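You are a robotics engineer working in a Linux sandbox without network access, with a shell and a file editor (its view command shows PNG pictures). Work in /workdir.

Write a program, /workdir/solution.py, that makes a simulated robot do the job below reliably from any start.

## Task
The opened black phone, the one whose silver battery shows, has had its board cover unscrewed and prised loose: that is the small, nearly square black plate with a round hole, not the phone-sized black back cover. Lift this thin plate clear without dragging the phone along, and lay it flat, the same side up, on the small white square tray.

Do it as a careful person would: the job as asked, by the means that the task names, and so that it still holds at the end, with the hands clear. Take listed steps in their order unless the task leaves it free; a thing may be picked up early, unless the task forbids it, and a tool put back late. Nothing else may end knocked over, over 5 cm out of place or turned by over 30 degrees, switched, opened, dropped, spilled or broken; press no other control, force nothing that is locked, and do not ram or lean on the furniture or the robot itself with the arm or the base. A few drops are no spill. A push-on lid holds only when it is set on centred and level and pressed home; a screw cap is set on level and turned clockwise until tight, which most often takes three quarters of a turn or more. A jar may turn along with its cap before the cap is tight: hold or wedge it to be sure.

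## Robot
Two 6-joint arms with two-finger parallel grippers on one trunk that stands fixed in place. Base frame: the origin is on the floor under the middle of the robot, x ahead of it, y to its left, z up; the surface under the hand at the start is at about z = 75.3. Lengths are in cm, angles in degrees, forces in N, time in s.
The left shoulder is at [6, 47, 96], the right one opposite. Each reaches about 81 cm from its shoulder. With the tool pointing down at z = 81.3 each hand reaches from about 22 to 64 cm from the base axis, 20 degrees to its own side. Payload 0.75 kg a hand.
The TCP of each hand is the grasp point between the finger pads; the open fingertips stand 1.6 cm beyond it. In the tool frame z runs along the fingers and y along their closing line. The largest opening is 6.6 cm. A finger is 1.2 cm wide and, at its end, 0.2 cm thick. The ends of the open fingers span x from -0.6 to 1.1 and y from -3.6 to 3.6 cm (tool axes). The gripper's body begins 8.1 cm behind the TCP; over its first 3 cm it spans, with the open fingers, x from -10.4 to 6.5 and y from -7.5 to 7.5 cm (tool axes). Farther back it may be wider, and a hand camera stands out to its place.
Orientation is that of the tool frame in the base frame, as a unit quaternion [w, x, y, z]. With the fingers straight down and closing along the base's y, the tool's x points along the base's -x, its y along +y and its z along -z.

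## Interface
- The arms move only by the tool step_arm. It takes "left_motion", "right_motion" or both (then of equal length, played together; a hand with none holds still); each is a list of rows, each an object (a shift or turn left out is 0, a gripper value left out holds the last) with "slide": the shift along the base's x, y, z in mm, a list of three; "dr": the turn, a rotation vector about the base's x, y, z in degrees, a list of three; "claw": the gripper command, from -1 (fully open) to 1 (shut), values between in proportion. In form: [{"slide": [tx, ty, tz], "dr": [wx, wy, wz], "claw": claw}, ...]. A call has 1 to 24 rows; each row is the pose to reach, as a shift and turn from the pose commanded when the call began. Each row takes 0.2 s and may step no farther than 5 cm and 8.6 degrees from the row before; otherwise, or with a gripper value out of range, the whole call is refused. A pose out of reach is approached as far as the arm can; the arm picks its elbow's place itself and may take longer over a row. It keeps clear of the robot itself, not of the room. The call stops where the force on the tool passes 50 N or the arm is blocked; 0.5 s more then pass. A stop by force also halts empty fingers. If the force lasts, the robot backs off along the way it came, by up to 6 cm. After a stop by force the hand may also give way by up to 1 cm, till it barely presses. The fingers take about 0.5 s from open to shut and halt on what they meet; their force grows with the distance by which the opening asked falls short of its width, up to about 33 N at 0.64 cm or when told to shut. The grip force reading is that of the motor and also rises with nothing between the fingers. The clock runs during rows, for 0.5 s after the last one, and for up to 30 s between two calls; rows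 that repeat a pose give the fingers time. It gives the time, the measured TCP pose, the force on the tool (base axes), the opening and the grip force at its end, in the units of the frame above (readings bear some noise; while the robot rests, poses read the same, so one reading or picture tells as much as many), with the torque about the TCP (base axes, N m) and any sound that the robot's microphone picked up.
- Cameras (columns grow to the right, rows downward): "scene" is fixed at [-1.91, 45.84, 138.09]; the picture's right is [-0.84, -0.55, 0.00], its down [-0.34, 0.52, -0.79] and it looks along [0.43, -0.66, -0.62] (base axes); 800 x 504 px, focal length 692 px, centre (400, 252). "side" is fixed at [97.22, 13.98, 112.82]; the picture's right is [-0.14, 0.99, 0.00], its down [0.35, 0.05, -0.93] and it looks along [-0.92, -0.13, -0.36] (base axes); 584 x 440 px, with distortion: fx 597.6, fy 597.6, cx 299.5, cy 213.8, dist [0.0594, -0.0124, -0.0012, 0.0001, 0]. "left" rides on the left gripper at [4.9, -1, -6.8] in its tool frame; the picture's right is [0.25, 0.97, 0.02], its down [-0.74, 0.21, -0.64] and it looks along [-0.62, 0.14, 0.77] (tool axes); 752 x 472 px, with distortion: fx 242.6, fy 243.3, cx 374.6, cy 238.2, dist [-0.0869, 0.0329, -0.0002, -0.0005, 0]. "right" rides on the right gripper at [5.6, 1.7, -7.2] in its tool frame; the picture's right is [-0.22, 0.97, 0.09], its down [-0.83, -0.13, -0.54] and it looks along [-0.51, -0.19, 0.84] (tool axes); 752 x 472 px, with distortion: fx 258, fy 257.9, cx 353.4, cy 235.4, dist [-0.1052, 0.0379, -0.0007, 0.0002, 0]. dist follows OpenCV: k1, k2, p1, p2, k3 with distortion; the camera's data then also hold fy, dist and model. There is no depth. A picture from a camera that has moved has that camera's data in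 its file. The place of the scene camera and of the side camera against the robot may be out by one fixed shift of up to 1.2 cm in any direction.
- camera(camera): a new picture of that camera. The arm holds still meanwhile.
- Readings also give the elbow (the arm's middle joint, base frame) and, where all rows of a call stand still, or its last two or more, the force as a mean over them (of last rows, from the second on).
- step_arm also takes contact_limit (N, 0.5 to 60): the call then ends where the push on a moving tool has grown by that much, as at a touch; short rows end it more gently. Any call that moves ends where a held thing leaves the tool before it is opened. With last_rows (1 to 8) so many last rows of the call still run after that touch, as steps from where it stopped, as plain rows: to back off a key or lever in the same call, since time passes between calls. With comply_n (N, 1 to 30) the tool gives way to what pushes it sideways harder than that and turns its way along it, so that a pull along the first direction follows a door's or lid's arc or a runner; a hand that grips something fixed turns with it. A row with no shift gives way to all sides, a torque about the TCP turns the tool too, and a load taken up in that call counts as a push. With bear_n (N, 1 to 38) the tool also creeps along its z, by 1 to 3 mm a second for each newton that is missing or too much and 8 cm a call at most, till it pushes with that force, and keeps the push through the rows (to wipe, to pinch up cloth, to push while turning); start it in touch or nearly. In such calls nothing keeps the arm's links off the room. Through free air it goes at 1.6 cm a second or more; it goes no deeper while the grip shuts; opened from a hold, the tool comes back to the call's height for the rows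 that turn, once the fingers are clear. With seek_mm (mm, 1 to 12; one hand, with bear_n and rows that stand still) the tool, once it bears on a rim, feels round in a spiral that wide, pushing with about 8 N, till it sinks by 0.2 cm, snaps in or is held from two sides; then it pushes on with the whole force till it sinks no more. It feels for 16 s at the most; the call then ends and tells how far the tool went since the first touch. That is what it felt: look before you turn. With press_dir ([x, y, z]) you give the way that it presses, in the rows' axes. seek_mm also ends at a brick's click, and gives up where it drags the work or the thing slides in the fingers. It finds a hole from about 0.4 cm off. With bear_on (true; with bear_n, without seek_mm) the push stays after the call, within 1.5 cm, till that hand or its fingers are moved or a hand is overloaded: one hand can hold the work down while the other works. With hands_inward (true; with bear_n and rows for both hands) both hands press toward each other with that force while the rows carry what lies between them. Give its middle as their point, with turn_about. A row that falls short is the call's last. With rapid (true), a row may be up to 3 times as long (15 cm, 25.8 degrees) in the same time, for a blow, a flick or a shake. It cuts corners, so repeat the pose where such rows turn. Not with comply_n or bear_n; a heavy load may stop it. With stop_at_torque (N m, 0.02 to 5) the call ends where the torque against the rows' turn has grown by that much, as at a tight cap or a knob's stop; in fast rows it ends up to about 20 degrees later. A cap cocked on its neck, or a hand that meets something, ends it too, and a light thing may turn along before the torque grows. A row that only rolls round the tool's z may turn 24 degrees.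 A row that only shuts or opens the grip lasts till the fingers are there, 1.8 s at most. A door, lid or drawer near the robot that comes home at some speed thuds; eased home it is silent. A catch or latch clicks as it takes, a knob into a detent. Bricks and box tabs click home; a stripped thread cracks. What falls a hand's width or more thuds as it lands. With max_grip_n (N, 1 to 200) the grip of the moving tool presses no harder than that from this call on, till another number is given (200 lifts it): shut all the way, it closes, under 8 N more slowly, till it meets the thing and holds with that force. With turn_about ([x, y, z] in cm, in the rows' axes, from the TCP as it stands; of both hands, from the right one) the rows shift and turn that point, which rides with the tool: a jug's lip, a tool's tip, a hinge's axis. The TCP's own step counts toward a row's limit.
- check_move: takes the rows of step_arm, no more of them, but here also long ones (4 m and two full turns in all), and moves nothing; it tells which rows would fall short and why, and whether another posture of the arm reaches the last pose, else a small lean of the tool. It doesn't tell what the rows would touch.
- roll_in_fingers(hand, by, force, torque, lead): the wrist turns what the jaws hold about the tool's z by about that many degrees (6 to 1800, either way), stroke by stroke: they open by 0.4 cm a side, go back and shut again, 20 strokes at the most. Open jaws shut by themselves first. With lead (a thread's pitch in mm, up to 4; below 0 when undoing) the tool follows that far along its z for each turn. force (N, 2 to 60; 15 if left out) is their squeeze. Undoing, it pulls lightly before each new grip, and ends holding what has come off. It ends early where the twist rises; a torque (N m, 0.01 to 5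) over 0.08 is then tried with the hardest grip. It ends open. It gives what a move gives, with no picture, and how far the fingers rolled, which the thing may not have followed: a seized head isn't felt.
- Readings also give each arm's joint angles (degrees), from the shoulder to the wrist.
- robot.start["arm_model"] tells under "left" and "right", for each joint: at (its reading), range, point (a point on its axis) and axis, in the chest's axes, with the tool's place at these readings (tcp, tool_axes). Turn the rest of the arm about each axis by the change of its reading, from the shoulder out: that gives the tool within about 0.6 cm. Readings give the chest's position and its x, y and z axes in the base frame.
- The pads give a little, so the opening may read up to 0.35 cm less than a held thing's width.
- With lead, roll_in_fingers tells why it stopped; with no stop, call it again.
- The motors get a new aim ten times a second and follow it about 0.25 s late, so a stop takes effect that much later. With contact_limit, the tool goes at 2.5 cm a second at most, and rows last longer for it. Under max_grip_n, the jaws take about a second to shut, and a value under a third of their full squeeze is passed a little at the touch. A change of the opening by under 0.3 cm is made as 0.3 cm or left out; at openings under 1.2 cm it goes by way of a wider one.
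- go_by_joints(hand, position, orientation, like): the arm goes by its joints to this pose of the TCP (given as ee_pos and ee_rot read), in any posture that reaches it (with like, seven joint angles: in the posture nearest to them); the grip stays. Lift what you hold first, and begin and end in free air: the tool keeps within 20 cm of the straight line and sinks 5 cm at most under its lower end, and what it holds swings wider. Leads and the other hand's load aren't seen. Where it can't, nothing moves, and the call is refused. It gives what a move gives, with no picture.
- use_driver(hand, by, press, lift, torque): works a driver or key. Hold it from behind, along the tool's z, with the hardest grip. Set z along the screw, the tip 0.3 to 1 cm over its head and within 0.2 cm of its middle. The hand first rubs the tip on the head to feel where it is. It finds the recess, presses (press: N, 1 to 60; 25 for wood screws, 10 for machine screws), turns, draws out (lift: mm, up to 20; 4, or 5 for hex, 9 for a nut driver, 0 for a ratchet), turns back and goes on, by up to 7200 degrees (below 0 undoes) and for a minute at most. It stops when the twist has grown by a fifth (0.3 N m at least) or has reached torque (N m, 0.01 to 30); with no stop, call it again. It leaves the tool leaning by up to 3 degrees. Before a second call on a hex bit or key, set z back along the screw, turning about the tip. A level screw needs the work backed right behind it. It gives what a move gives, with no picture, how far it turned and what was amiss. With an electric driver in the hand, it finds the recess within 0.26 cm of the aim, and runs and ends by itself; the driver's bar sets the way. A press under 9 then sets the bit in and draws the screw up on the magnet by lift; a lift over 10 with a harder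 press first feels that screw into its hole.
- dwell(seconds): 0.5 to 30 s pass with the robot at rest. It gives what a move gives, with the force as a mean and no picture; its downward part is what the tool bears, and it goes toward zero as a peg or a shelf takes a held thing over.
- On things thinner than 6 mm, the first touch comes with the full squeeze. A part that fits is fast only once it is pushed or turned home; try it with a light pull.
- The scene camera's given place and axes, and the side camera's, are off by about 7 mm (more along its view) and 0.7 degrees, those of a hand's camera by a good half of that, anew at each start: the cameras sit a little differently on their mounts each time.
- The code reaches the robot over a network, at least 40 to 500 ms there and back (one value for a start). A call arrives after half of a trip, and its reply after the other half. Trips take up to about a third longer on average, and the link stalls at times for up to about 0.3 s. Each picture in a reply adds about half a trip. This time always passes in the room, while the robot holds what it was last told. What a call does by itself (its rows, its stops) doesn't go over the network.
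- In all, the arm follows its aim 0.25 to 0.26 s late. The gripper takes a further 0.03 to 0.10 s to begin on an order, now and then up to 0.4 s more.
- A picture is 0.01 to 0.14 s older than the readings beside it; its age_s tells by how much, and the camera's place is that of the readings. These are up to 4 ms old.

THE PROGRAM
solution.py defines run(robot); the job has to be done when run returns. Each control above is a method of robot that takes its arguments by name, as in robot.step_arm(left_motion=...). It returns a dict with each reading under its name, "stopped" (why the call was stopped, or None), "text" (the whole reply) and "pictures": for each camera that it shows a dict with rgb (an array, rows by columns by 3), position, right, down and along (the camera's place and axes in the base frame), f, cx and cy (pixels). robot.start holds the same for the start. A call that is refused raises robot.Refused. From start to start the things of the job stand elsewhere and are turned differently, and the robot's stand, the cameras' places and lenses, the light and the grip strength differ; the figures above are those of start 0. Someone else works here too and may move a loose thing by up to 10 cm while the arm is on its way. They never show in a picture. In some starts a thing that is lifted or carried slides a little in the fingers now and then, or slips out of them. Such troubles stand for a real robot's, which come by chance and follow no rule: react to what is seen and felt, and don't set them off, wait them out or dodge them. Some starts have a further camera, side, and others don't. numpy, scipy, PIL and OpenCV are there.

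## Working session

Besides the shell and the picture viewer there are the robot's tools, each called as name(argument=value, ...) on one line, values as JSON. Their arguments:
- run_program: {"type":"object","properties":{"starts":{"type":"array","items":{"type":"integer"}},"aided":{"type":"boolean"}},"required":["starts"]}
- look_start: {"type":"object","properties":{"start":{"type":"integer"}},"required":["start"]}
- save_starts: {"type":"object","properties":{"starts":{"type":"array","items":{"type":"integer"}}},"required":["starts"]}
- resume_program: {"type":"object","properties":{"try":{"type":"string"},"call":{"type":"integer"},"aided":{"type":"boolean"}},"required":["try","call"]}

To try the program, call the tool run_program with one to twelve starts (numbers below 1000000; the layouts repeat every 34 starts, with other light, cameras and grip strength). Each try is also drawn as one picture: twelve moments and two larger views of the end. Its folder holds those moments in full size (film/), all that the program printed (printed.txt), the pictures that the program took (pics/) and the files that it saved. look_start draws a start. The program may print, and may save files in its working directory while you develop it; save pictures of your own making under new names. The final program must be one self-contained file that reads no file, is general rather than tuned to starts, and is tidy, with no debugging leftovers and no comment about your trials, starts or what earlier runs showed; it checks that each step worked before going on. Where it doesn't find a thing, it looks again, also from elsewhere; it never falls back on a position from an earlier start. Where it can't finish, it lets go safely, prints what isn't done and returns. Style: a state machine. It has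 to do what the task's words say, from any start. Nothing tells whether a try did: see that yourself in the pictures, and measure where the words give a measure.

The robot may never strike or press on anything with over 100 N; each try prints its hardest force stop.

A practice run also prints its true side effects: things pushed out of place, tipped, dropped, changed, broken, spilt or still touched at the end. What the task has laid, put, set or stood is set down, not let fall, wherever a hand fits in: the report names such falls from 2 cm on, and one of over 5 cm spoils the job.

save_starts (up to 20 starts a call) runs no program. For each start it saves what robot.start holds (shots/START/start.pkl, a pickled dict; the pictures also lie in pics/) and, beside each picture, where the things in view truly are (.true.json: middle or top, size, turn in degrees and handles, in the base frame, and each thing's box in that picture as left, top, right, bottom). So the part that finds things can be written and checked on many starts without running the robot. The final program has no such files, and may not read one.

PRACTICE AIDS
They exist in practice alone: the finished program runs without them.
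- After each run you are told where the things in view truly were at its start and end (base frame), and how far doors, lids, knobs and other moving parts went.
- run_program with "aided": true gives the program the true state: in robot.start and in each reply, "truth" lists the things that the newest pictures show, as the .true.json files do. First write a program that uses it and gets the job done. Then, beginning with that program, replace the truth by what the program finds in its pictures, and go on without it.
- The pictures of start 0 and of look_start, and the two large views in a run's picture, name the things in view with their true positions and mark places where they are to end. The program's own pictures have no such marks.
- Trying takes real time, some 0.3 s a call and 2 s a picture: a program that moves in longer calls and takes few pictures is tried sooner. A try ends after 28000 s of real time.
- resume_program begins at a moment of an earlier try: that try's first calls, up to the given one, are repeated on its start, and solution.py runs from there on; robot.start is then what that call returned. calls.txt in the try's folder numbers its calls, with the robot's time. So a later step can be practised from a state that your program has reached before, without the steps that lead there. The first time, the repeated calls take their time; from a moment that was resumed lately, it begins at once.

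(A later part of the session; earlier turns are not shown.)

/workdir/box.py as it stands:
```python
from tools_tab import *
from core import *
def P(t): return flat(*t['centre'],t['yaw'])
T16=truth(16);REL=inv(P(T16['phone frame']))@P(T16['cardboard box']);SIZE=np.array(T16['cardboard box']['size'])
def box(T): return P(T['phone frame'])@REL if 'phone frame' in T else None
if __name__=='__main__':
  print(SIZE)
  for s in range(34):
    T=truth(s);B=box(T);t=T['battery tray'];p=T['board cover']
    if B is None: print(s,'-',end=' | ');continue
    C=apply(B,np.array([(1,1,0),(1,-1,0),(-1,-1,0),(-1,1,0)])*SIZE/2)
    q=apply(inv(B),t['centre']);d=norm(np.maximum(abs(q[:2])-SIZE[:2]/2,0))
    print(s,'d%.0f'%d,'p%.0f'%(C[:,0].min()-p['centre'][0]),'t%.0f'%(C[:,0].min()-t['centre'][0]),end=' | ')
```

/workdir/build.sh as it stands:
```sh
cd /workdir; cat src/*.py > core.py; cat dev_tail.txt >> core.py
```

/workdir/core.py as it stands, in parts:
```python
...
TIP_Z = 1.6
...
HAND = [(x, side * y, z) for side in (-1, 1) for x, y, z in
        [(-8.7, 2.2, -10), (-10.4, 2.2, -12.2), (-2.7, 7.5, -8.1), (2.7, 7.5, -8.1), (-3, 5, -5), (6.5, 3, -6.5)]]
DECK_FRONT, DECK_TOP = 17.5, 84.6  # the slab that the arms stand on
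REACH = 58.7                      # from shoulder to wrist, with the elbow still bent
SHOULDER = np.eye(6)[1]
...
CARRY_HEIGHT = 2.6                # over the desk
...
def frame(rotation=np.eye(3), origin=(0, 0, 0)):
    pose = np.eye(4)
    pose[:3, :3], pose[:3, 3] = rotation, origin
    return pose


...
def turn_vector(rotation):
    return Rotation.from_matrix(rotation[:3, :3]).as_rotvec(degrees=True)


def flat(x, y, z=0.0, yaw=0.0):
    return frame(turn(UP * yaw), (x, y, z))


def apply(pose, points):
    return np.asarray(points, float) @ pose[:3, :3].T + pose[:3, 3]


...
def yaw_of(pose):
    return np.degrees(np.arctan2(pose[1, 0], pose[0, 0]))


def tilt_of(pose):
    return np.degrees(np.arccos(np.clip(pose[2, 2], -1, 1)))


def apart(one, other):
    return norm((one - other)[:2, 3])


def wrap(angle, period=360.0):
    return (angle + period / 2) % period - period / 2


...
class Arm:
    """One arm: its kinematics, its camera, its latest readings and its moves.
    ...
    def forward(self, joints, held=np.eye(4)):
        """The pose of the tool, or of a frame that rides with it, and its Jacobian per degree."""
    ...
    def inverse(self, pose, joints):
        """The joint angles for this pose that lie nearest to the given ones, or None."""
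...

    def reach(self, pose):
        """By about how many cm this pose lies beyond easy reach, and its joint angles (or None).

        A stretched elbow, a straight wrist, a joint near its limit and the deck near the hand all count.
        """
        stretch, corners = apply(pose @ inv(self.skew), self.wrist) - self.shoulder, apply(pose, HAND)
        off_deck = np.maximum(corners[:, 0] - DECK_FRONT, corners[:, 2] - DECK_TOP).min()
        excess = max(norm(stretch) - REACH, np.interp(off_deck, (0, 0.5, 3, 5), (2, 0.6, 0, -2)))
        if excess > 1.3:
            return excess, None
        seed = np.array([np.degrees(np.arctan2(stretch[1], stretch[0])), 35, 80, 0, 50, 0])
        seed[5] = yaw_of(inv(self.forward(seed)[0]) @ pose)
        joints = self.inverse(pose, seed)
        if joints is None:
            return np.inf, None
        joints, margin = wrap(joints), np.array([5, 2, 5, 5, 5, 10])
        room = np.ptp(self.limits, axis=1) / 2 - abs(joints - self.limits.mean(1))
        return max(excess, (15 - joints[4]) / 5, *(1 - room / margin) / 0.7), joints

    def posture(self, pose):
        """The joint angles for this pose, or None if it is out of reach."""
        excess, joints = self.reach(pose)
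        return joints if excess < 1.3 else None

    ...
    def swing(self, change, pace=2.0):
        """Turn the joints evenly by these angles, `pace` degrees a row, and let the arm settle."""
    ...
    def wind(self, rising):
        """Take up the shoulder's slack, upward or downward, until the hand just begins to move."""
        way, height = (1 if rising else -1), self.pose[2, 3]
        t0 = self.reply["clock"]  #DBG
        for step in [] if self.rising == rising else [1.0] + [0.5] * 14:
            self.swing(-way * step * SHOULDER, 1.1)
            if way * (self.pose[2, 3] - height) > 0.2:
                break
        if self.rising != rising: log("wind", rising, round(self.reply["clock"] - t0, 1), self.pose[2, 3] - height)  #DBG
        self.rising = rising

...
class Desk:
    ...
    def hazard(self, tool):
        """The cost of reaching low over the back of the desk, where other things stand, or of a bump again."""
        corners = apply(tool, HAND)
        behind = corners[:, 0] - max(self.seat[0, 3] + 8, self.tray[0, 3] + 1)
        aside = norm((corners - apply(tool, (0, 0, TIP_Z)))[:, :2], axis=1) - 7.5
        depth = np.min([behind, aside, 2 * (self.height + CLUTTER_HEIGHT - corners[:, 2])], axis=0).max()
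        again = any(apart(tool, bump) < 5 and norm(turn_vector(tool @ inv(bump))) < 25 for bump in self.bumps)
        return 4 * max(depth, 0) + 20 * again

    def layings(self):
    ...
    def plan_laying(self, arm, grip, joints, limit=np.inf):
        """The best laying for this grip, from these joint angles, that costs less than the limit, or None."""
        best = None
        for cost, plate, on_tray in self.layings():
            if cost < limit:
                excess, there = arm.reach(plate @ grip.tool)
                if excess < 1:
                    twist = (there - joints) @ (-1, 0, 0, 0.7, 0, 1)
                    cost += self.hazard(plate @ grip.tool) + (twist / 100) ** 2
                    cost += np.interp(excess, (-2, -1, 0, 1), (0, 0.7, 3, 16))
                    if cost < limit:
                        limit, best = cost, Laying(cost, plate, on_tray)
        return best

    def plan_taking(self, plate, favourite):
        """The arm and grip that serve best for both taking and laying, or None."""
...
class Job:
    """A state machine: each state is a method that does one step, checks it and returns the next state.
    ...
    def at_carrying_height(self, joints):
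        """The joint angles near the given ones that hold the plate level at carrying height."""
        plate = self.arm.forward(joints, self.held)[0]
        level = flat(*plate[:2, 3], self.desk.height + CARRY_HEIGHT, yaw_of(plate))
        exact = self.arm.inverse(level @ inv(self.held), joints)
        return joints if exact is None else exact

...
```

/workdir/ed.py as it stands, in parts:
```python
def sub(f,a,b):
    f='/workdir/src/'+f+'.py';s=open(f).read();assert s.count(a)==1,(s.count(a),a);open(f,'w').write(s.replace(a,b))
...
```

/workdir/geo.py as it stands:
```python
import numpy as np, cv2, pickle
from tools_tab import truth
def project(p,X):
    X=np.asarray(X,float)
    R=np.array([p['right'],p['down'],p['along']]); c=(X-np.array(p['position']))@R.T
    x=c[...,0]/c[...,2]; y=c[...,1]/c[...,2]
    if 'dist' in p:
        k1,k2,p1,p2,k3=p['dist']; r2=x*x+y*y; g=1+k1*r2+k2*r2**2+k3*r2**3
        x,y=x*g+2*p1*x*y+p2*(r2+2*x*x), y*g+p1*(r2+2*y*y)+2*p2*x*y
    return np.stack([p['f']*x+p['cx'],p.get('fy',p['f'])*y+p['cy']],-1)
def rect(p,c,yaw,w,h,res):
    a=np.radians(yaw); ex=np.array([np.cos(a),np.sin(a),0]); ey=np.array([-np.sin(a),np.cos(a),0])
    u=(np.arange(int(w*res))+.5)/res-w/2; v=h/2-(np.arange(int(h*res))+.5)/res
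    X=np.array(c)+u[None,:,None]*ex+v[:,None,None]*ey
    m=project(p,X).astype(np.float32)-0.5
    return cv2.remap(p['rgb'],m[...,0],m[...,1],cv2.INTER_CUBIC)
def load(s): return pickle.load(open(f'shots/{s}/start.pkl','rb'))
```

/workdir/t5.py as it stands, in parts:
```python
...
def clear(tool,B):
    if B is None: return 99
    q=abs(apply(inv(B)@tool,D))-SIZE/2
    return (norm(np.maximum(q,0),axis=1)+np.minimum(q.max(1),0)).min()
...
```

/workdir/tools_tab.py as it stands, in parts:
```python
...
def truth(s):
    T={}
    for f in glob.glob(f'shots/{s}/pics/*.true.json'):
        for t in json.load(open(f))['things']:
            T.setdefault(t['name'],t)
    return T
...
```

View /workdir/runs/014_start72/film.png

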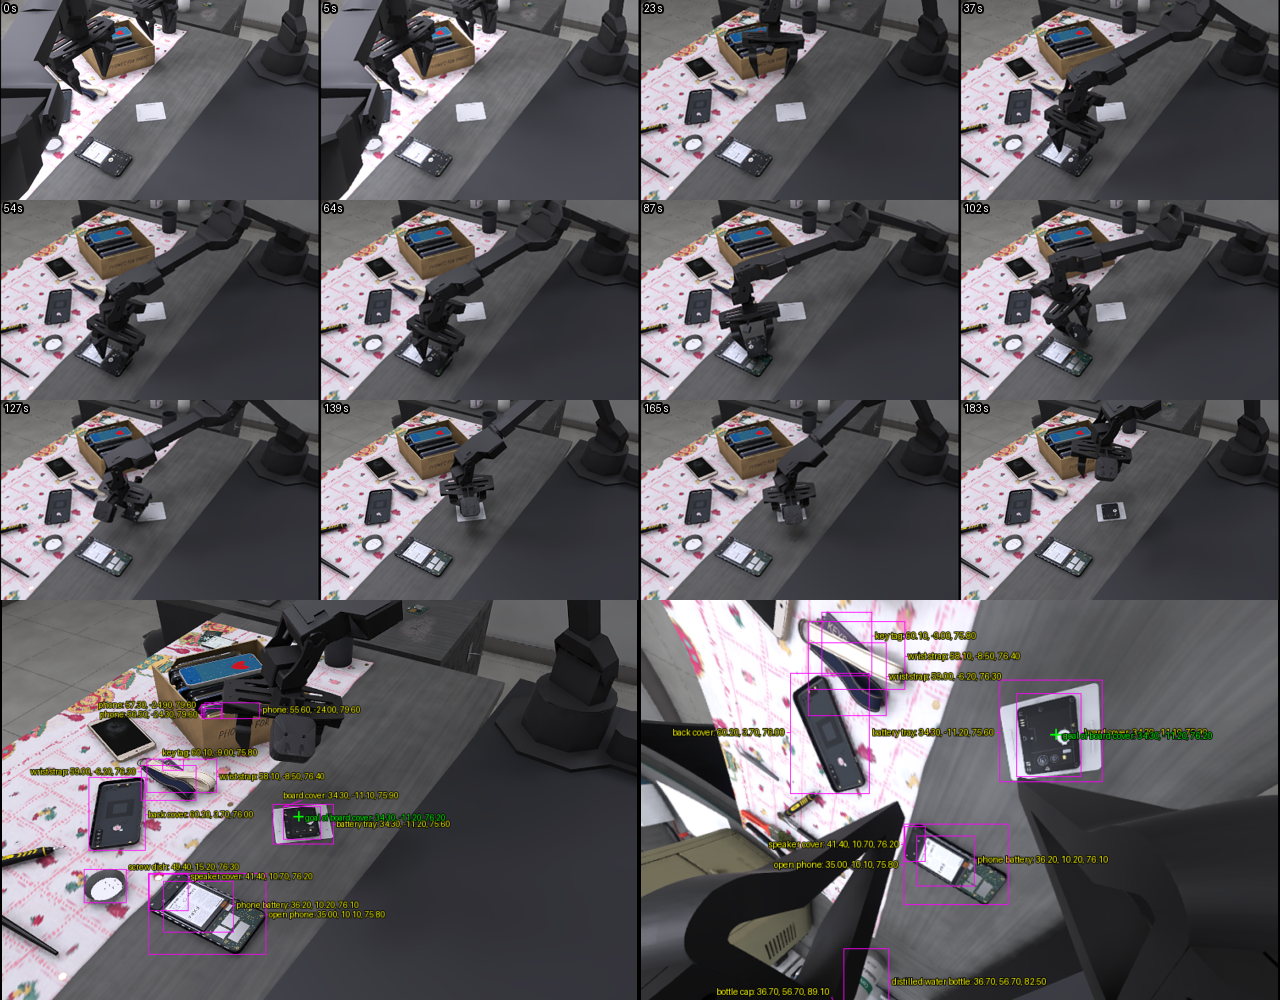

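```bash
cd /workdir && grep -v '^force' runs/014_start80/log.txt | head -62 | cut -c1-100; echo; grep -v '^force\|in hand' runs/014_start89/log.txt | sed -n '1,8p;28,200p' | cut -c1-100 | grep -v '^land\|^hover\|^wind'; cat t5.py
```

```text
== survey 0.00
survey [33. 9.6 75.8 90. 0.] 0.97 [29.3 -12.5 75.3 123. 0.] 1.05
== approach 0.00
grip right 0 15
wind True 5.90 0.22
wind False 15.60 -0.38
fingers [-0.35 -0.47 0.08 -0.04 0.17 -0.3] [1. 1.]
seen [31.9 12.8 75.4 91. 2.5]
grip right 0 18
== touch 26.40
hover 3.12 [0.13 -0.32 1.04 0.23 -0.34] 2.40
hover 1.28 [0.05 -0.34 0.44 0.42 -0.06] 3.10
hover 1.16 [0.11 -0.04 -0.27 1.18 0.18] 4.50
hover 0.51 [0.24 0.02 -0.18 0.58 0.01] 4.40
land 0.25 [0.2 0.04 -0.15 0.65 0.04] 5.40
land -0.05 [0.16 0.04 -0.23 0.71 0.03] 4.40
land -0.08 [0.12 0.08 -0.28 0.44 -0.01] 6.60
land -0.08 [0.03 0.13 -0.07 0.73 0.03] 7.90
== back_off 45.20
wind True 4.30 0.24
seen [31.8 12.9 75.4 91. 0.1]
== touch 57.40
wind False 2.70 -0.65
hover 1.68 [-0.2 0.25 0.03 0.53 0.] -3.90
hover 1.07 [0.08 0.1 0.39 0.03 -0.01] -2.80
hover 1.01 [0.08 -0.08 -0.14 0.07 0.06] -2.20
trouble Blocked('the hand bears on something')
== back_off 64.40
wind True 1.10 0.58
seen [31.8 12.9 75.4 91. 0.3]
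== approach 68.50
grip left 180 18
wind False 82.60 -0.25
fingers [-0.31 -0.03 0.37 0.03 -0.04 0.2] [1. 1.]
seen [31.9 13.3 74.8 86. 1.6]
grip left 180 18
== touch 111.60
hover 2.78 [-0.59 -0.53 -0.68 -1.33 -0.47] 4.60
hover 0.98 [0.03 -0.16 0.15 -1.39 0.19] 5.00
hover 0.82 [-0.05 0.02 0.46 -0.46 -0.15] 5.10
hover 0.72 [0.06 0.02 0.52 -0.02 0.25] 3.80
hover 0.65 [-0. -0.17 -0.35 0.19 0.22] 4.50
hover 0.65 [0.02 -0.07 -0.29 0.19 0.1] 5.90
hover 0.49 [0.04 0.03 -0.56 0.01 -0.09] 7.10
hover 0.53 [0.19 0.34 0.3 -0.47 -0.03] 4.30
hover 0.38 [0.01 0.18 0.32 -0. 0.07] 5.00
hover 0.30 [0.01 -0.05 0.37 0.29 -0.44] 5.10
hover 0.33 [0.08 -0.12 -0.2 -0.01 0.14] 4.10
hover 0.31 [0. -0.02 -0.19 -0.04 0.14] 5.50
land 0.17 [-0.01 -0.04 -0.04 0.11 0.2] 5.00
land -0.03 [-0.03 -0.03 -0.12 0.06 0.29] 6.20
land -0.05 [-0.01 -0.01 -0.03 -0.05 0.07] 11.80
== pinch 139.30
pinch 5.21 9.10 [-0.03 0.02 0.07] [-0.06 0.36 0.09]
== lift 141.90
wind True 6.80 0.64
in hand [-0.03 0.02 0.06] [0.21 0.17 0.11] 5.21 151.00
label [37.7 12.1 74.8 86. 0.1] [32.3 12.6 76.6 86. 1.8]
== carry 151.00
in hand [-0.03 0.02 0.07] [0.32 -0.07 0.1] 5.21 151.00
tray by None None 0
tray by scene [29.3 -12.4 76.9 123. 1.2] 1.03

== survey 0.00
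survey [41.5 8.7 75.8 85. 0.] 0.98 [45.6 -14.1 75.3 140. 0.] 1.09
== approach 0.00
grip right 0 24
fingers [0.2 -0.25 0.4 0.05 -0.13 0.29] [1. 1.]
seen [42.1 10.1 77.7 81. 2.9]
tray by side [46.9 -16. 76.8 140. 0.7] 1.23
carry [43.2 10. 79.2 81. 1.4] 5.18 4.04 True
tray by None [45.8 -16.6 76.9 -42. 0.7] 1.09
carry [44.8 6.7 79.6 82. 0.6] 5.18 5.54 True
tray by None [46. -16.9 76.7 137. 0.8] 1.11
carry [46.1 3.4 79.6 82. 0.4] 5.18 5.68 True
tray by None [46.1 -16.9 76.7 137. 0.6] 1.19
carry [46.9 0.3 79.6 82. 0.4] 5.18 5.90 True
tray by None [46.3 -16.9 76.7 136. 0.6] 1.21
carry [47.3 -3. 79.5 81. 0.3] 5.18 5.88 True
tray by None [46.4 -16.7 76.6 137. 1.6] 1.21
carry [46.2 -4.3 80. 105. 0.3] 5.18 5.07 True
tray by None [46.5 -16.5 76.4 137. 3.4] 1.08
carry [45.5 -6.2 79.5 128. 0.9] 5.18 4.34 True
tray by None [46.1 -15.8 77. 138. 4.5] 0.94
carry [45.1 -8.1 79.2 150. 0.3] 5.18 3.64 True
tray by None [46.4 -16.5 75.9 138. 5.4] 0.93
carry [44.9 -9.5 77. 169. 7.8] 5.18 2.65 True
tray by None [46. -17.5 75.6 128. 6.5] 0.85
carry [45.2 -11. 76.5 -170. 14.4] 5.18 1.61 True
tray by None [45.6 -19.3 75.3 122. 7.2] 0.85
carry [45.2 -12.7 76.3 -148. 17.7] 5.18 0.92 True
tray by None None 0
tray by scene None 0
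tray by side None 0
carry [45.4 -14.8 76.5 -125. 17.1] 5.18 0.52 True
tray by None None 0
tray by scene None 0
tray by side [46.2 -19. 76.7 124. 0.6] 1.23
carry [45.7 -16.3 80.7 -103. 1.7] 5.18 0.17 True
tray by None [45.2 -19.5 75.3 121. 7.] 0.86
carry [46. -17.7 78. -89. 1.6] 5.18 0.06 True
tray by None None 0
tray by scene None 0
tray by side [46.3 -18.9 76.7 124. 0.6] 0.93
carry [46.1 -18.6 79.4 -74. 0.8] 5.18 0.01 True
tray by None None 0
tray by scene None 0
tray by side [46.3 -18.9 76.7 124. 0.6] 1.03
carry [45.3 -19.4 79.4 -58. 0.5] 5.18 0.00 True
== set_down 131.20
tray None 0
tray [45.1 -19.8 75.6 122. 2.] 0.99
tray [45.2 -20. 75.3 120. 6.4] 0.97
tray [45.2 -20.5 75.4 120. 6.6] 1.00
tray [45.1 -20.9 75.3 120. 6.4] 1.02
tray [45. -20.9 75.4 120. 6.8] 0.99
tray [45. -20.9 75.4 120. 6.9] 1.01
tray [45.1 -20.9 75.3 120. 6.7] 1.02
tray [45.1 -21. 75.4 119. 7.] 1.01
tray [45.1 -21. 75.3 120. 6.5] 1.02
== release 166.80
== inspect 177.10
== approach 182.20
grip right 0 15
fingers [0.2 -0.26 0.39 -0. -0.13 0.18] [1. 1.]
seen [44.2 -19.7 76. -59. 3.7]
final [0.23 -0.02 0.43] [-5.7 -0.8 -179.58]
== withdraw 194.30
from geo import *
from core import *
from box import box,SIZE
import time,sys
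H=np.array(HAND);D=np.array([a+(b-a)*t for a,b in [(H[0],H[1]),(H[0],H[6]),(H[1],H[7]),(H[2],H[3]),(H[8],H[9]),(H[2],H[8]),(H[5],H[11]),(H[4],H[2]),(H[10],H[8])] for t in np.linspace(0,1,6)])
def clear(tool,B):
    if B is None: return 99
    q=abs(apply(inv(B)@tool,D))-SIZE/2
    return (norm(np.maximum(q,0),axis=1)+np.minimum(q.max(1),0)).min()
def sim(s,dp=(0,0,0),dt=(0,0,0)):
    S=load(s);T=truth(s);B=box(T)
    class R: start=S
    arms=[Arm(R,h) for h in('right','left')];P,Y=[flat(*np.add(T[k]['centre'],(*d[:2],0)),T[k]['yaw']+d[2]) for k,d in(('board cover',dp),('battery tray',dt))]
    q=apply(inv(P),Y[:3,3])
    if abs(q[0])<9 or Y[0,3]<22 or P[0,3]<22 or (B is not None and norm(np.maximum(abs(apply(inv(B),Y[:3,3]))-SIZE/2,0)[:2])<6): return None
    d=Desk(arms);d.tray=Y;d.seat=P;d.height=Y[2,3]-.1;o='';cl=99;fav=None
    for leg in range(3):
        r=d.plan_taking(P,fav)
        if r is None: return o+' NONE',-9
        a,g=r;fav=(a,g.end);L=d.plan_laying(a,g,a.posture(P@g.tool));cl=min(cl,clear(P@g.tool,B),clear(L.plate@g.tool,B))
        o+=f' {a.name[0]}{g.end},{g.lean} c{L.cost:.1f}'
        if L.on_tray: return o,cl
        P=L.plate;d.rests+=1
    return o+' LOOP',-9
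if __name__=='__main__':
  for s in range(34):
    t=time.time();o,c=sim(s);print(s,o,'cl%.1f'%c,'%.1fs'%(time.time()-t),end=' | ')
```

```bash
cd /workdir && awk '$2>44 && $2<66' runs/014_start80/calls.txt | tr '\n' ';'; cp solution.py /tmp/sol_014.py; cat core.py > solution.py; cat >> solution.py <<'EOF'
def run(robot):
    a=Arm(robot,'right')
    print(a.joints,a.pose[2,3],a.reply['right_contact_force'])
    for s in [1]+[.5]*9:
        a.swing(s*SHOULDER,1.1);print(s,a.joints,round(a.pose[2,3],2),a.reply['right_contact_force'])
EOF
```

```text
27 45.2 s step_arm;28 45.3 s camera;29 47.4 s step_arm;30 48.5 s step_arm;31 49.5 s step_arm;32 50.6 s step_arm;33 51.7 s step_arm;34 53.1 s step_arm;35 54.2 s step_arm;36 55.3 s step_arm;37 56.4 s step_arm;38 57.4 s step_arm;39 57.6 s camera;40 59.0 s step_arm;41 60.1 s step_arm;42 60.2 s camera;43 61.7 s step_arm;44 61.8 s camera;45 63.0 s step_arm;46 63.2 s camera;47 64.4 s step_arm;
```

resume_program(try="014_start80", call=39)

```text
start 80: the program ran to its end; ended at 69 s after 10 calls; force stops 0; side effects: board cover is still touched; phone battery is still touched; picture: runs/015_start80/film.png
truly, at the start (base frame, cm): board cover middle [31.9, 12.8, 75.0], turned 89.0 degrees; battery tray middle [29.9, -10.7, 74.4], turned 123.0 degrees; phone battery middle [37.4, 12.2, 74.8], turned 89.0 degrees; open phone middle [36.2, 12.2, 74.6], turned 89.0 degrees; speaker cover middle [42.7, 12.1, 74.9], turned 89.0 degrees; phone middle [55.4, -21.8, 78.4], turned 122.0 degrees; phone middle [56.1, -22.5, 78.3], turned 122.0 degrees; wrist strap middle [57.1, -8.9, 75.2], its own corners [[64.3, -10.2, 75.0], [64.4, -8.2, 75.0], [64.4, -8.2, 74.9], [64.3, -10.2, 74.9]], 54% lying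 open; phone middle [56.4, -23.5, 78.4], turned 122.0 degrees; screw dish middle [46.9, 21.2, 75.0], turned 65.0 degrees; phone frame middle [57.1, -24.3, 78.3], turned 122.0 degrees; wrist strap middle [58.2, -6.7, 75.0], its own corners [[64.4, -9.5, 74.6], [65.0, -7.4, 74.6], [65.0, -7.4, 74.4], [64.4, -9.5, 74.4]], 61% lying open; key tag middle [59.0, -9.6, 74.5], turned to -0.3 degrees (shut -85.0, open 85.0); phone middle [58.1, -25.1, 78.0], turned 122.0 degrees; phone middle [59.1, -25.6, 77.8], turned 122.0 degrees; phone middle [59.0, -26.5, 78.4], turned 122.0 degrees
truly, at the end (base frame, cm): board cover middle [31.9, 12.8, 75.0], turned 89.0 degrees; battery tray middle [29.9, -10.7, 74.4], turned 123.0 degrees; open phone middle [36.2, 12.2, 74.6], turned 89.0 degrees; phone battery middle [37.4, 12.2, 74.8], turned 89.0 degrees; speaker cover screw middle [42.2, 10.9, 74.8], turned 89.0 degrees; speaker cover screw middle [42.2, 13.7, 74.8], turned 89.0 degrees; speaker cover middle [42.7, 12.1, 74.9], turned 89.0 degrees; speaker cover screw middle [43.3, 14.9, 74.8], turned 89.0 degrees; screw dish middle [46.9, 21.2, 75.0], turned 65.0 degrees; bottle cap middle [46.4, 54.7, 87.9], turned 61.0 degrees; back cover middle [60.5, 3.0, 74.7], turned -142.0 degrees; distilled water bottle middle [46.4, 54.7, 81.2], turned 61.0 degrees; wrist strap middle [58.2, -6.7, 75.0], its own corners [[64.4, -9.5, 74.6], [65.0, -7.4, 74.6], [65.0, -7.4, 74.4], [64.4, -9.5, 74.4]], 61% lying open; wrist strap middle [57.1, -8.9, 75.2], its own corners [[64.3, -10.2, 75.0], [64.4, -8.2, 75.0], [64.4, -8.2, 74.9], [64.3, -10.2, 74.9]], 54% lying open; key tag middle [59.0, -9.6, 74.5], turned to -0.3 degrees (shut -85.0, open 85.0); long brush middle [63.6, 27.4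, 74.9], turned 8.0 degrees
truly, parts that move: key tag turns from -85 (shut) to 85 (open) degrees: -0.3 at the start, -0.3 to -0.3 on the way, -0.3 at the end
[ 64.2  65.7  33.9   8.1  61.3 150.1] 79.22 [-0.3, -2.9, -7.3]
1 [ 64.2  65.6  34.4   8.1  60.8 150.1] 78.99 [10.1, 20.6, -3.8]
0.5 [ 64.2  65.6  34.4   8.1  60.8 150.1] 78.99 [10.3, 21.2, -3.5]
0.5 [ 64.2  65.6  35.4   8.2  60.5 150.1] 78.45 [11.2, 22.0, -2.1]
0.5 [ 64.2  65.6  35.5   8.3  60.4 150.1] 78.38 [7.3, 14.3, -1.9]
0.5 [ 64.2  65.6  35.5   8.3  60.8 150.1] 78.35 [-12.3, -26.0, 0.7]
0.5 [ 64.2  65.6  35.6   8.3  60.5 150.1] 78.32 [3.2, 8.1, 3.1]
0.5 [ 64.2  65.6  36.4   8.4  59.8 150. ] 77.89 [3.7, 7.9, 4.9]
0.5 [ 64.2  65.8  37.    8.2  59.4 150. ] 77.42 [3.1, 6.5, 4.9]
0.5 [ 64.2  66.3  37.    8.2  59.6 150. ] 76.83 [4.2, 8.0, 4.7]
0.5 [ 64.2  66.4  36.8   8.2  59.7 150. ] 76.8 [-13.1, -23.5, 8.9]
```

```bash
cd /workdir && cat ed.py; cat box.py; cat t9.py; cat > t10.py <<'EOF'
from t5 import *
import core
def carry(j,a,g,P,B):
    j.arm=a;j.grip=g;j.held=inv(g.tool);d=j.desk
    a.joints=a.posture(P@g.tool);a.joints=j.at_carrying_height(a.joints);a.pose=a.forward(a.joints)[0]
    tilt=0;ex=-9;cl=99;tw=0;dk=99;el=999;w=99
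    for n in range(40):
        L=d.plan_laying(a,g,a.joints)
        if L is None: return None,(tilt,ex,cl,tw,dk,n,w)
        goal=j.at_carrying_height(a.posture(L.plate@g.tool))
        stages=max(apart(a.pose,a.forward(goal)[0])/4,norm(goal-a.joints)/25)
        if stages<.4: return L,(tilt,ex,cl,tw,dk,n,w)
        y=yaw_of(a.pose@j.held)
        a.joints=j.at_carrying_height(a.joints+(goal-a.joints)/np.ceil(stages));a.pose=a.forward(a.joints)[0]
        tw+=abs(wrap(yaw_of(a.pose@j.held)-y));tilt=max(tilt,tilt_of(a.pose@j.held))
        ex=max(ex,norm(apply(a.pose,a.wrist)-a.shoulder)-REACH);cl=min(cl,clear(a.pose,B));w=min(w,a.joints[4])
        c=apply(a.pose,HAND);dk=min(dk,np.maximum(c[:,0]-DECK_FRONT,c[:,2]-DECK_TOP).min())
    return None,(tilt,ex,cl,tw,dk,99,w)
def sim2(s,dp=(0,0,0),dt=(0,0,0)):
    S=load(s);T=truth(s);B=box(T)
    class R: start=S
    j=Job(R);P,Y=[flat(*np.add(T[k]['centre'],(*d[:2],0)),T[k]['yaw']+d[2]) for k,d in(('board cover',dp),('battery tray',dt))]
    q=apply(inv(P),Y[:3,3])
    if abs(q[0])<9 or Y[0,3]<22 or P[0,3]<22 or (B is not None and norm(np.maximum(abs(apply(inv(B),Y[:3,3]))-SIZE/2,0)[:2])<6): return None
    d=j.desk;d.tray=Y;d.seat=P;d.height=Y[2,3]-.1;o='';fav=None;M=[];cl=99
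    for leg in range(4):
        r=d.plan_taking(P,fav)
        if r is None: return o+' NONE',None
        a,g=r;fav=(a,g.end);L,m=carry(j,a,g,P,B);M.append(m)
        if L is None: return o+' NOLAY%d'%m[5],None
        cl=min(cl,clear(P@g.tool,B),clear(L.plate@g.tool,B))
        o+=f' {a.name[0]}{g.end},{g.lean} tw{m[3]:.0f}'
        M_=np.array(M)
        if L.on_tray: return o,np.array([M_[:,0].max(),M_[:,1].max(),M_[:,2].min(),cl,M_[:,4].min(),M_[:,6].min(),leg])
        P=L.plate;d.rests+=1
    return o+' LOOP',None
if __name__=='__main__':
  if len(sys.argv)>1:
    rng=np.random.default_rng(int(sys.argv[1]));A=[];n=0
    for s in list(range(34))*2:
        r_,th=rng.uniform(3,10),rng.uniform(0,6.28);dd=(r_*np.cos(th),r_*np.sin(th),rng.uniform(-30,30));k=rng.random()<.7
        r=sim2(s,*(((0,0,0),dd) if k else (dd,(0,0,0))))
        if r is None: continue
        n+=1;o,m=r
        if m is not None: A.append(m)
        if m is None or m[0]>2 or m[1]>1.2 or min(m[2:4])<1.5 or m[4]<.5 or m[5]<5: print(s,k,np.round(dd,1),o,m)
    print(n,'relays',np.bincount(np.int32(np.array(A)[:,6])))
  else:
    print('tilt stretch pathbox endbox deck wrist legs')
    for s in range(34):
        t=time.time();o,m=sim2(s);print(s,o,m if m is None else ' '.join('%.1f'%v for v in m),'%.1fs'%(time.time()-t))
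EOF
python t10.py
```

```text
def sub(f,a,b):
    f='/workdir/src/'+f+'.py';s=open(f).read();assert s.count(a)==1,(s.count(a),a);open(f,'w').write(s.replace(a,b))
def between(f,a,b,new):
    f='/workdir/src/'+f+'.py';s=open(f).read();i=s.index(a);j=s.index(b,i+1);open(f,'w').write(s[:i]+new+s[j:])
from tools_tab import *
from core import *
def P(t): return flat(*t['centre'],t['yaw'])
T16=truth(16);REL=inv(P(T16['phone frame']))@P(T16['cardboard box']);SIZE=np.array(T16['cardboard box']['size'])
def box(T): return P(T['phone frame'])@REL if 'phone frame' in T else None
if __name__=='__main__':
  print(SIZE)
  for s in range(34):
    T=truth(s);B=box(T);t=T['battery tray'];p=T['board cover']
    if B is None: print(s,'-',end=' | ');continue
    C=apply(B,np.array([(1,1,0),(1,-1,0),(-1,-1,0),(-1,1,0)])*SIZE/2)
    q=apply(inv(B),t['centre']);d=norm(np.maximum(abs(q[:2])-SIZE[:2]/2,0))
    print(s,'d%.0f'%d,'p%.0f'%(C[:,0].min()-p['centre'][0]),'t%.0f'%(C[:,0].min()-t['centre'][0]),end=' | ')
from t5 import *
rng=np.random.default_rng(int(sys.argv[1]));n=0;rel=0
for k in range(170):
    s=k%34;a=rng.uniform(0,6.28);r=rng.uniform(5,10);d=(r*np.cos(a),r*np.sin(a),rng.uniform(-25,25));w=['dp','dt'][rng.integers(2)]
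    o=sim(s,**{w:d})
    if o is None: continue
    n+=1;rel+=o[0].count('c')>1
    if o[1]<1: print(s,w,np.round(d),o[0],round(o[1],1))
print(n,rel)
tilt stretch pathbox endbox deck wrist legs
0  l0,21 tw117 0.3 -0.2 20.1 19.7 9.2 58.6 0.0 0.5s
1  l0,0 tw62 0.3 -1.9 99.0 99.0 5.9 51.8 0.0 0.2s
2  r0,12 tw80 0.0 -1.7 15.2 14.6 11.2 59.2 0.0 0.3s
3  r0,27 tw29 0.0 -2.8 9.2 9.0 12.4 45.7 0.0 0.4s
4  l0,21 tw144 0.0 -1.2 17.9 17.6 2.6 53.3 0.0 0.6s
5  r0,18 tw231 19.0 1.3 8.7 8.0 12.4 59.0 0.0 0.8s
6  l0,0 tw75 0.3 -1.3 13.5 12.3 5.5 51.5 0.0 0.2s
7  l180,0 tw5 r0,3 tw68 0.0 -1.1 5.2 3.0 10.6 52.0 1.0 1.3s
8  l180,18 tw3 0.0 -2.0 19.4 19.1 5.4 35.7 0.0 0.4s
9  l180,6 tw89 0.0 -6.6 21.4 20.8 5.0 45.4 0.0 0.2s
10  l0,12 tw143 0.0 -0.8 16.0 15.7 2.1 59.2 0.0 0.9s
11  r0,0 tw6 0.0 -4.6 2.7 1.7 8.4 41.2 0.0 0.1s
12  r0,21 tw34 0.5 -2.5 7.5 6.8 6.5 42.5 0.0 0.3s
13  r0,3 tw51 0.3 -1.5 7.1 5.6 9.6 51.0 0.0 0.2s
14  r0,15 tw1 0.2 -2.8 20.1 19.7 15.8 45.5 0.0 0.2s
15  r180,0 tw22 0.0 -1.6 11.8 11.6 10.7 48.6 0.0 0.1s
16  r180,0 tw46 0.0 -6.3 7.9 7.6 7.4 46.0 0.0 0.1s
17  l0,0 tw69 r0,0 tw11 0.2 -3.1 8.1 7.4 8.2 52.7 1.0 1.5s
18  l180,21 tw33 0.3 -1.3 13.8 13.4 6.3 31.6 0.0 0.5s
19  l180,3 tw20 0.3 -3.2 99.0 99.0 4.6 53.6 0.0 0.2s
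20  r0,27 tw90 0.4 -5.0 10.6 10.5 4.3 44.4 0.0 1.4s
21  r0,30 tw236 35.2 1.2 12.7 12.1 15.6 59.9 0.0 0.9s
22  l0,3 tw87 0.0 -1.9 99.0 99.0 7.3 58.4 0.0 0.2s
23  r0,0 tw48 0.0 -6.3 8.4 7.3 5.9 34.3 0.0 0.2s
24  r0,9 tw20 0.0 -1.7 11.0 10.0 12.2 54.9 0.0 0.4s
25  l180,12 tw2 0.2 -1.7 28.4 28.1 10.6 58.2 0.0 0.4s
26  r0,27 tw42 0.2 -8.8 14.7 14.6 3.8 39.9 0.0 0.6s
27  r0,0 tw3 0.4 -1.3 5.1 4.1 7.1 40.0 0.0 0.1s
28  r0,18 tw78 0.4 -6.5 13.3 12.8 3.2 48.5 0.0 0.6s
29  l180,33 tw47 0.3 -2.6 25.0 25.0 4.1 35.0 0.0 0.6s
30  r0,9 tw58 0.3 -2.4 22.0 21.8 5.7 54.2 0.0 0.4s
31  r0,36 tw4 0.0 -1.7 12.6 12.6 18.7 35.6 0.0 0.3s
32  r0,0 tw89 0.0 -2.8 25.1 24.5 6.0 51.8 0.0 0.2s
33  l180,21 tw9 0.3 -1.8 24.7 24.5 8.2 44.9 0.0 0.4s
```

```bash
cd /workdir && cat > e.py <<'EOF'
from ed import *
sub('d_arm','''    def reach(self, pose):
''','''    def stretch(self, pose):
        """From the shoulder to the wrist, with the tool at this pose."""
        return apply(pose @ inv(self.skew), self.wrist) - self.shoulder

    def drawn_in(self, pose):
        """The pose shifted level toward the shoulder, if need be, so that the elbow stays bent."""
        x, y, z = self.stretch(pose)
        share = min(np.sqrt(REACH ** 2 - z ** 2) / np.hypot(x, y) - 1, 0)
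        return flat(share * x, share * y) @ pose

    def reach(self, pose):
''')
sub('d_arm','''stretch, corners = apply(pose @ inv(self.skew), self.wrist) - self.shoulder, apply(pose, HAND)''','''stretch, corners = self.stretch(pose), apply(pose, HAND)''')
sub('d_arm','''        way, height = (1 if rising else -1), self.pose[2, 3]
''','''        way, height, shoulder = (1 if rising else -1), self.pose[2, 3], self.joints[1]
''')
sub('d_arm','''            if way * (self.pose[2, 3] - height) > 0.2:
''','''            if way * (self.pose[2, 3] - height) > (0.2 if way * (shoulder - self.joints[1]) > 0.05 else 0.8):
''')
sub('f_job','''        exact = self.arm.inverse(level @ inv(self.held), joints)
''','''        exact = self.arm.inverse(self.arm.drawn_in(level @ inv(self.held)), joints)
''')
sub('e_plan','''        again = any(apart(tool, bump) < 5 and norm(turn_vector(tool @ inv(bump))) < 25 for bump in self.bumps)
        return 4 * max(depth, 0) + 20 * again
''','''        again = sum(apart(tool, bump) < 5 and norm(turn_vector(tool @ inv(bump))) < 25 for bump in self.bumps)
        return 4 * max(depth, 0) + 10 * again

    def passage(self, arm, start, end):
        """The cost of carrying between two postures: turning, and stretching or reaching over things midway."""
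        first, last = arm.forward(start)[0], arm.forward(end)[0]
        twist = (end - start) @ (1, 0, 0, -0.7, 0, -1)
        twist += wrap(yaw_of(last @ inv(first)) - twist)
        worst = 0
        for share in (0.3, 0.5, 0.7):
            x, y, _ = first[:3, 3] + share * (last - first)[:3, 3]
            tool = flat(x, y, self.height + CARRY_HEIGHT + TIP_Z, share * twist) @ frame(first[:3, :3])
            worst = max(worst, self.hazard(tool) + 2 * max(norm(arm.stretch(tool)) - REACH, 0))
        return (twist / 100) ** 2 + worst
''')
sub('e_plan','''                    twist = (there - joints) @ (-1, 0, 0, 0.7, 0, 1)
                    cost += self.hazard(plate @ grip.tool) + (twist / 100) ** 2
''','''                    cost += self.hazard(plate @ grip.tool) + self.passage(arm, joints, there)
''')
EOF
python e.py && sh build.sh && python t10.py
```

```text
tilt stretch pathbox endbox deck wrist legs
0  r0,12 tw283 0.0 -0.0 17.4 17.0 11.9 51.2 0.0 0.6s
1  l0,0 tw62 0.3 -1.9 99.0 99.0 5.9 51.8 0.0 0.2s
2  r0,12 tw80 0.0 -1.7 15.2 14.6 11.2 59.2 0.0 0.3s
3  r0,27 tw29 0.0 -2.8 9.2 9.0 12.4 45.7 0.0 0.4s
4  r0,12 tw216 0.3 -0.0 16.3 16.0 6.7 57.9 0.0 0.7s
5  l0,0 tw71 r0,0 tw58 0.5 -1.9 6.2 5.8 10.3 60.6 1.0 1.2s
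6  l0,0 tw75 0.3 -1.3 13.5 12.3 5.5 51.5 0.0 0.2s
7  l180,0 tw5 r0,3 tw68 0.0 -1.1 5.2 3.0 10.6 52.0 1.0 1.4s
8  l180,18 tw3 0.0 -2.0 19.4 19.1 5.4 35.7 0.0 0.4s
9  l180,6 tw89 0.0 -6.6 21.4 20.8 5.0 45.4 0.0 0.2s
10  l180,0 tw60 r180,0 tw43 0.2 -6.8 12.9 11.8 4.3 48.9 1.0 1.0s
11  r180,0 tw6 0.0 -3.9 3.1 2.0 8.5 41.8 0.0 0.1s
12  r0,21 tw34 0.5 -2.5 7.5 6.8 6.5 42.5 0.0 0.4s
13  r0,3 tw51 0.3 -1.5 7.1 5.6 9.6 51.0 0.0 0.2s
14  r0,15 tw1 0.2 -2.8 20.1 19.7 15.8 45.5 0.0 0.2s
15  r180,0 tw22 0.0 -1.6 11.8 11.6 10.7 48.6 0.0 0.1s
16  r180,0 tw46 0.0 -6.3 7.9 7.6 7.4 46.0 0.0 0.1s
17  l0,0 tw69 r0,0 tw11 0.2 -3.1 8.1 7.4 8.2 52.7 1.0 1.6s
18  l180,21 tw33 0.3 -1.3 13.8 13.4 6.3 31.6 0.0 0.5s
19  l180,3 tw20 0.3 -3.2 99.0 99.0 4.6 53.6 0.0 0.2s
20  r0,27 tw90 0.4 -5.0 10.6 10.5 4.3 44.4 0.0 1.5s
21  l180,18 tw25 r0,0 tw31 0.5 -1.7 7.6 6.2 18.1 49.0 1.0 1.0s
22  l0,3 tw87 0.0 -1.9 99.0 99.0 7.3 58.4 0.0 0.2s
23  r0,0 tw48 0.0 -6.3 8.4 7.3 5.9 34.3 0.0 0.2s
24  r0,9 tw20 0.0 -1.7 11.0 10.0 12.2 54.9 0.0 0.4s
25  l180,12 tw2 0.2 -1.7 28.4 28.1 10.6 58.2 0.0 0.4s
26  r0,27 tw42 0.2 -8.8 14.7 14.6 3.8 39.9 0.0 0.6s
27  r0,0 tw3 0.4 -1.3 5.1 4.1 7.1 40.0 0.0 0.1s
28  r0,18 tw78 0.4 -6.5 13.3 12.8 3.2 48.5 0.0 0.7s
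29  l180,33 tw47 0.3 -2.6 25.0 25.0 4.1 35.0 0.0 0.6s
30  r0,9 tw58 0.3 -2.4 22.0 21.8 5.7 54.2 0.0 0.4s
31  r0,36 tw4 0.0 -1.7 12.6 12.6 18.7 35.6 0.0 0.3s
32  r0,0 tw89 0.0 -2.8 25.1 24.5 6.0 51.8 0.0 0.2s
33  l180,21 tw9 0.3 -1.8 24.7 24.5 8.2 44.9 0.0 0.4s
```

```bash
cd /workdir && cat > e.py <<'EOF'
from ed import *
sub('e_plan','return (twist / 100) ** 2 + worst','return abs(twist / 100) ** 3 + worst')
EOF
python e.py && sh build.sh && (python t10.py | awk 'NR==1 || NF>11 || $1==0 || $1==4 || $1==20|| $1==11'; python t10.py 1 & python t10.py 2; wait)
```

```text
tilt stretch pathbox endbox deck wrist legs
0  r0,12 tw283 0.0 -0.0 15.6 17.0 11.9 51.2 0.0 0.6s
4  r0,12 tw36 0.3 -1.6 9.7 8.6 7.4 52.1 0.0 0.8s
5  l0,0 tw71 r0,0 tw58 0.5 -1.9 6.2 5.8 10.3 60.6 1.0 1.1s
7  l180,0 tw5 r0,3 tw68 0.0 -1.1 5.2 3.0 10.6 52.0 1.0 1.3s
10  l180,0 tw60 r180,0 tw43 0.2 -6.8 12.9 11.8 4.3 48.9 1.0 1.0s
11  r180,0 tw6 0.0 -3.9 3.1 2.0 8.5 41.8 0.0 0.1s
17  l0,0 tw69 r0,0 tw11 0.2 -3.1 8.1 7.4 8.2 52.7 1.0 1.5s
20  r0,27 tw90 0.4 -5.0 10.6 10.5 4.3 44.4 0.0 1.4s
21  l180,18 tw25 r0,0 tw31 0.5 -1.7 7.6 6.2 18.1 49.0 1.0 1.0s
27 True [  0.9  -6.9 -26.2]  r0,0 tw23 [ 0.38 -1.15  1.27  1.45  7.48 37.08  0.  ]
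14 False [  0.6   8.  -25.4]  NOLAY99 None
27 True [ 4.2 -1.7  7.1]  r0,0 tw10 [ 0.38 -1.06  1.39  0.51  7.38 43.01  0.  ]
57 relays [49  7]
11 False [-8.9 -0.5  0.7]  NONE None
17 True [  8.4  -2.  -21. ]  l180,6 tw2 r0,0 tw81 [ 0.17 -1.75  1.24  0.69 11.17 49.38  1.  ]
6 True [ 5.7 -0.9  7.5]  NOLAY99 None
58 relays [46 10]
```

```bash
cd /workdir && sed -i 's/^        if stages<.4: return L/        if V: print(show(a.pose@j.held),show(L.plate),round(L.cost,1),L.on_tray,a.joints.round())\n&/; s/^import core/V=0/' t10.py && python - <<'EOF'
import t10
t10.V=1
import io,contextlib
for args in [(0,),(6,(0,0,0),(5.7,-.9,7.5)),(14,(.6,8,-25.4))]:
    f=io.StringIO()
    with contextlib.redirect_stdout(f): r=t10.sim2(*args)
    print('\n'.join(f.getvalue().split('\n')[:12]));print(r)
EOF
```

```text
[38.4  6.3 77.9 88.   0. ] [  42.5   -6.8   75.7 -169.     0. ] 7.3 True [ 57.  62.  40.   7.  68. 147.]
[ 39.6   3.7  77.9 108.    0. ] [  42.5   -6.8   75.7 -169.     0. ] 6.8 True [ 53.  60.  43.  11.  70. 122.]
[ 40.5   1.   77.9 129.    0. ] [  42.5   -6.8   75.7 -169.     0. ] 6.4 True [50. 60. 43. 12. 75. 98.]
[ 41.3  -1.6  77.9 150.    0. ] [  42.5   -6.8   75.7 -169.     0. ] 6.3 True [48. 60. 43. 12. 80. 76.]
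[ 41.9  -4.2  77.9 170.    0. ] [  42.5   -6.8   75.7 -169.     0. ] 6.2 True [46. 60. 43. 10. 84. 54.]
[  42.5   -6.8   77.9 -169.     0. ] [ 42.5  -6.8  75.7 -49.    0. ] 4.2 True [45. 59. 46.  7. 86. 33.]
[  42.5   -6.8   77.9 -146.     0. ] [ 42.5  -6.8  75.7 -49.    0. ] 3.4 True [47. 61. 41.  3. 90. 12.]
[  42.6   -6.8   77.9 -122.     0. ] [42.5 -6.8 75.7 11.   0. ] 2.4 True [48. 62. 40. -2. 90. -9.]
[  42.9   -6.6   77.9 -101.     0. ] [42.5 -6.8 75.7 11.   0. ] 1.4 True [ 50.  61.  41.  -6.  88. -29.]
[ 43.2  -6.3  77.9 -79.    0. ] [42.5 -6.8 75.7 11.   0. ] 0.7 True [ 51.  59.  46.  -9.  83. -49.]
[ 43.3  -6.2  77.9 -56.    0. ] [42.5 -6.8 75.7 11.   0. ] 0.3 True [ 52.  55.  53. -12.  76. -69.]
[ 43.3  -6.2  77.9 -39.    0. ] [42.5 -6.8 75.7 11.   0. ] 0.1 True [ 52.  52.  60. -13.  69. -84.]
(' r0,12 tw283', array([ 0.  , -0.02, 15.62, 17.01, 11.94, 51.24,  0.  ]))
[28.9 14.5 78.  93.   0.1] [  40.5   -3.2   75.8 -165.     0. ] 4.5 True [ 43.  20. 131.  80.  23.  62.]
[28.9 10.3 78.  63.   0.1] [ 40.5  -3.2  75.8 176.    0. ] 1.4 True [ 43.  29. 112.  52.  42.  65.]
[29.4  9.3 78.  34.   0.1] [ 40.5  -3.2  75.8 176.    0. ] 3.9 True [43. 38. 94. 37. 62. 56.]
[30.4  9.1 78.  10.   0.1] [ 40.5  -3.2  75.8 176.    0. ] 12.4 True [45. 46. 77. 27. 79. 44.]
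[ 31.9   8.9  78.  -14.    0.1] [ 40.5  -3.2  75.8 136.    0. ] 23.1 True [48. 55. 60. 17. 94. 30.]
[ 33.4   8.1  78.  -35.    0.1] [34.5  6.  75.5 97.   0. ] 20.0 False [ 51.  64.  40.   9. 107.  16.]
[ 32.3   5.5  78.  -17.    0.1] [34.5  6.  75.5 97.   0. ] 23.2 False [ 50.  64.  42.  18. 103.  32.]
[31.6  3.3 78.  -2.   0.1] [ 40.5  -3.2  75.8 176.    0. ] 16.4 True [50. 61. 47. 24. 95. 45.]
[ 31.5   5.2  78.  -22.    0.1] [34.5  6.  75.5 97.   0. ] 22.1 False [ 52.  65.  40.  16. 105.  30.]
[30.9  3.  78.  -6.   0.1] [ 40.5  -3.2  75.8 176.    0. ] 16.5 True [51. 62. 45. 23. 97. 43.]
[ 30.8   5.1  78.  -26.    0.1] [34.5  6.  75.5 97.   0. ] 21.5 False [ 53.  65.  40.  15. 105.  27.]
[30.2  3.  78.  -9.   0.1] [ 40.5  -3.2  75.8 176.    0. ] 16.2 True [52. 62. 44. 22. 98. 41.]
(' NOLAY99', None)
[44.1 11.4 78.5 60.   0.2] [ 41.3  -8.2  76.3 -76.    0. ] 5.5 True [ 52.  51.  62. -23.  77. -61.]
[43.6  9.4 78.5 82.   0.2] [ 41.3  -8.2  76.3 -76.    0. ] 6.9 True [ 52.  63.  40. -17.  94. -46.]
[ 41.4   9.9  78.5 101.    0.2] [ 41.3  -8.2  76.3 -76.    0. ] 8.5 True [ 51.  63.  40. -11.  99. -28.]
[ 39.7   9.8  78.5 121.    0.2] [ 41.3  -8.2  76.3 -76.    0. ] 10.6 True [ 50.  63.  40.  -4. 101. -10.]
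[ 38.6   8.8  78.5 142.    0.2] [ 41.3  -8.2  76.3 -76.    0. ] 16.5 True [ 48.  62.  40.   4. 101.   9.]
[ 38.2   7.3  78.5 160.    0.2] [ 41.3  -8.2  76.3 -16.    0. ] 19.7 True [47. 62. 40. 11. 99. 27.]
[ 37.2   7.7  78.5 138.    0.2] [ 41.3  -8.2  76.3 -76.    0. ] 15.7 True [ 50.  63.  40.   3. 101.   8.]
[ 37.    6.5  78.5 157.    0.2] [ 41.3  -8.2  76.3 -16.    0. ] 20.1 True [48. 62. 40. 10. 99. 25.]
[ 36.2   7.   78.5 135.    0.2] [ 41.3  -8.2  76.3 -76.    0. ] 15.1 True [ 52.  63.  40.   3. 102.   7.]
[ 36.    5.8  78.5 154.    0.2] [ 41.3  -8.2  76.3 -16.    0. ] 20.4 True [ 50.  62.  40.  10. 100.  24.]
[ 35.4   6.4  78.5 133.    0.2] [ 41.3  -8.2  76.3 -76.    0. ] 14.6 True [ 53.  63.  40.   2. 102.   6.]
[ 35.3   5.4  78.5 152.    0.2] [ 41.3  -8.2  76.3 -16.    0. ] 20.6 True [ 51.  62.  40.   9. 100.  23.]
(' NOLAY99', None)
```

```bash
cd /workdir && python - <<'EOF'
from t5 import *
class R: start=load(0)
for h in('right','left'):
    a=Arm(R,h);print(h,a.axes.round(2).tolist(),a.limits.tolist())
    for b in (55,15,-30,-55): print(b,a.forward(np.array([b,15,70,0,80,0]))[0][:3,3].round(),end=' ')
    print()
EOF
```

```text
right [[0.0, 0.0, 1.0], [-0.7, 0.71, 0.0], [-0.7, 0.71, 0.0], [0.69, 0.68, -0.25], [-0.7, 0.71, -0.0], [-0.01, -0.01, -1.0]] [[-175.0, 175.0], [-104.0, 70.0], [2.0, 178.0], [-175.0, 175.0], [-105.0, 126.0], [-175.0, 175.0]]
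55 [ 34.  -7. 107.] 15 [ 53. -34. 107.] -30 [ 48. -71. 107.] -55 [ 34. -87. 107.] 
left [[0.0, 0.0, -1.0], [0.58, 0.81, 0.0], [0.58, 0.81, 0.0], [-0.81, 0.58, 0.09], [0.58, 0.82, -0.0], [0.01, -0.01, 1.0]] [[-175.0, 175.0], [-104.0, 70.0], [2.0, 178.0], [-175.0, 175.0], [-105.0, 126.0], [-175.0, 175.0]]
55 [ 34.   7. 107.] 15 [ 53.  34. 107.] -30 [ 48.  71. 107.] -55 [ 34.  87. 107.] 
```

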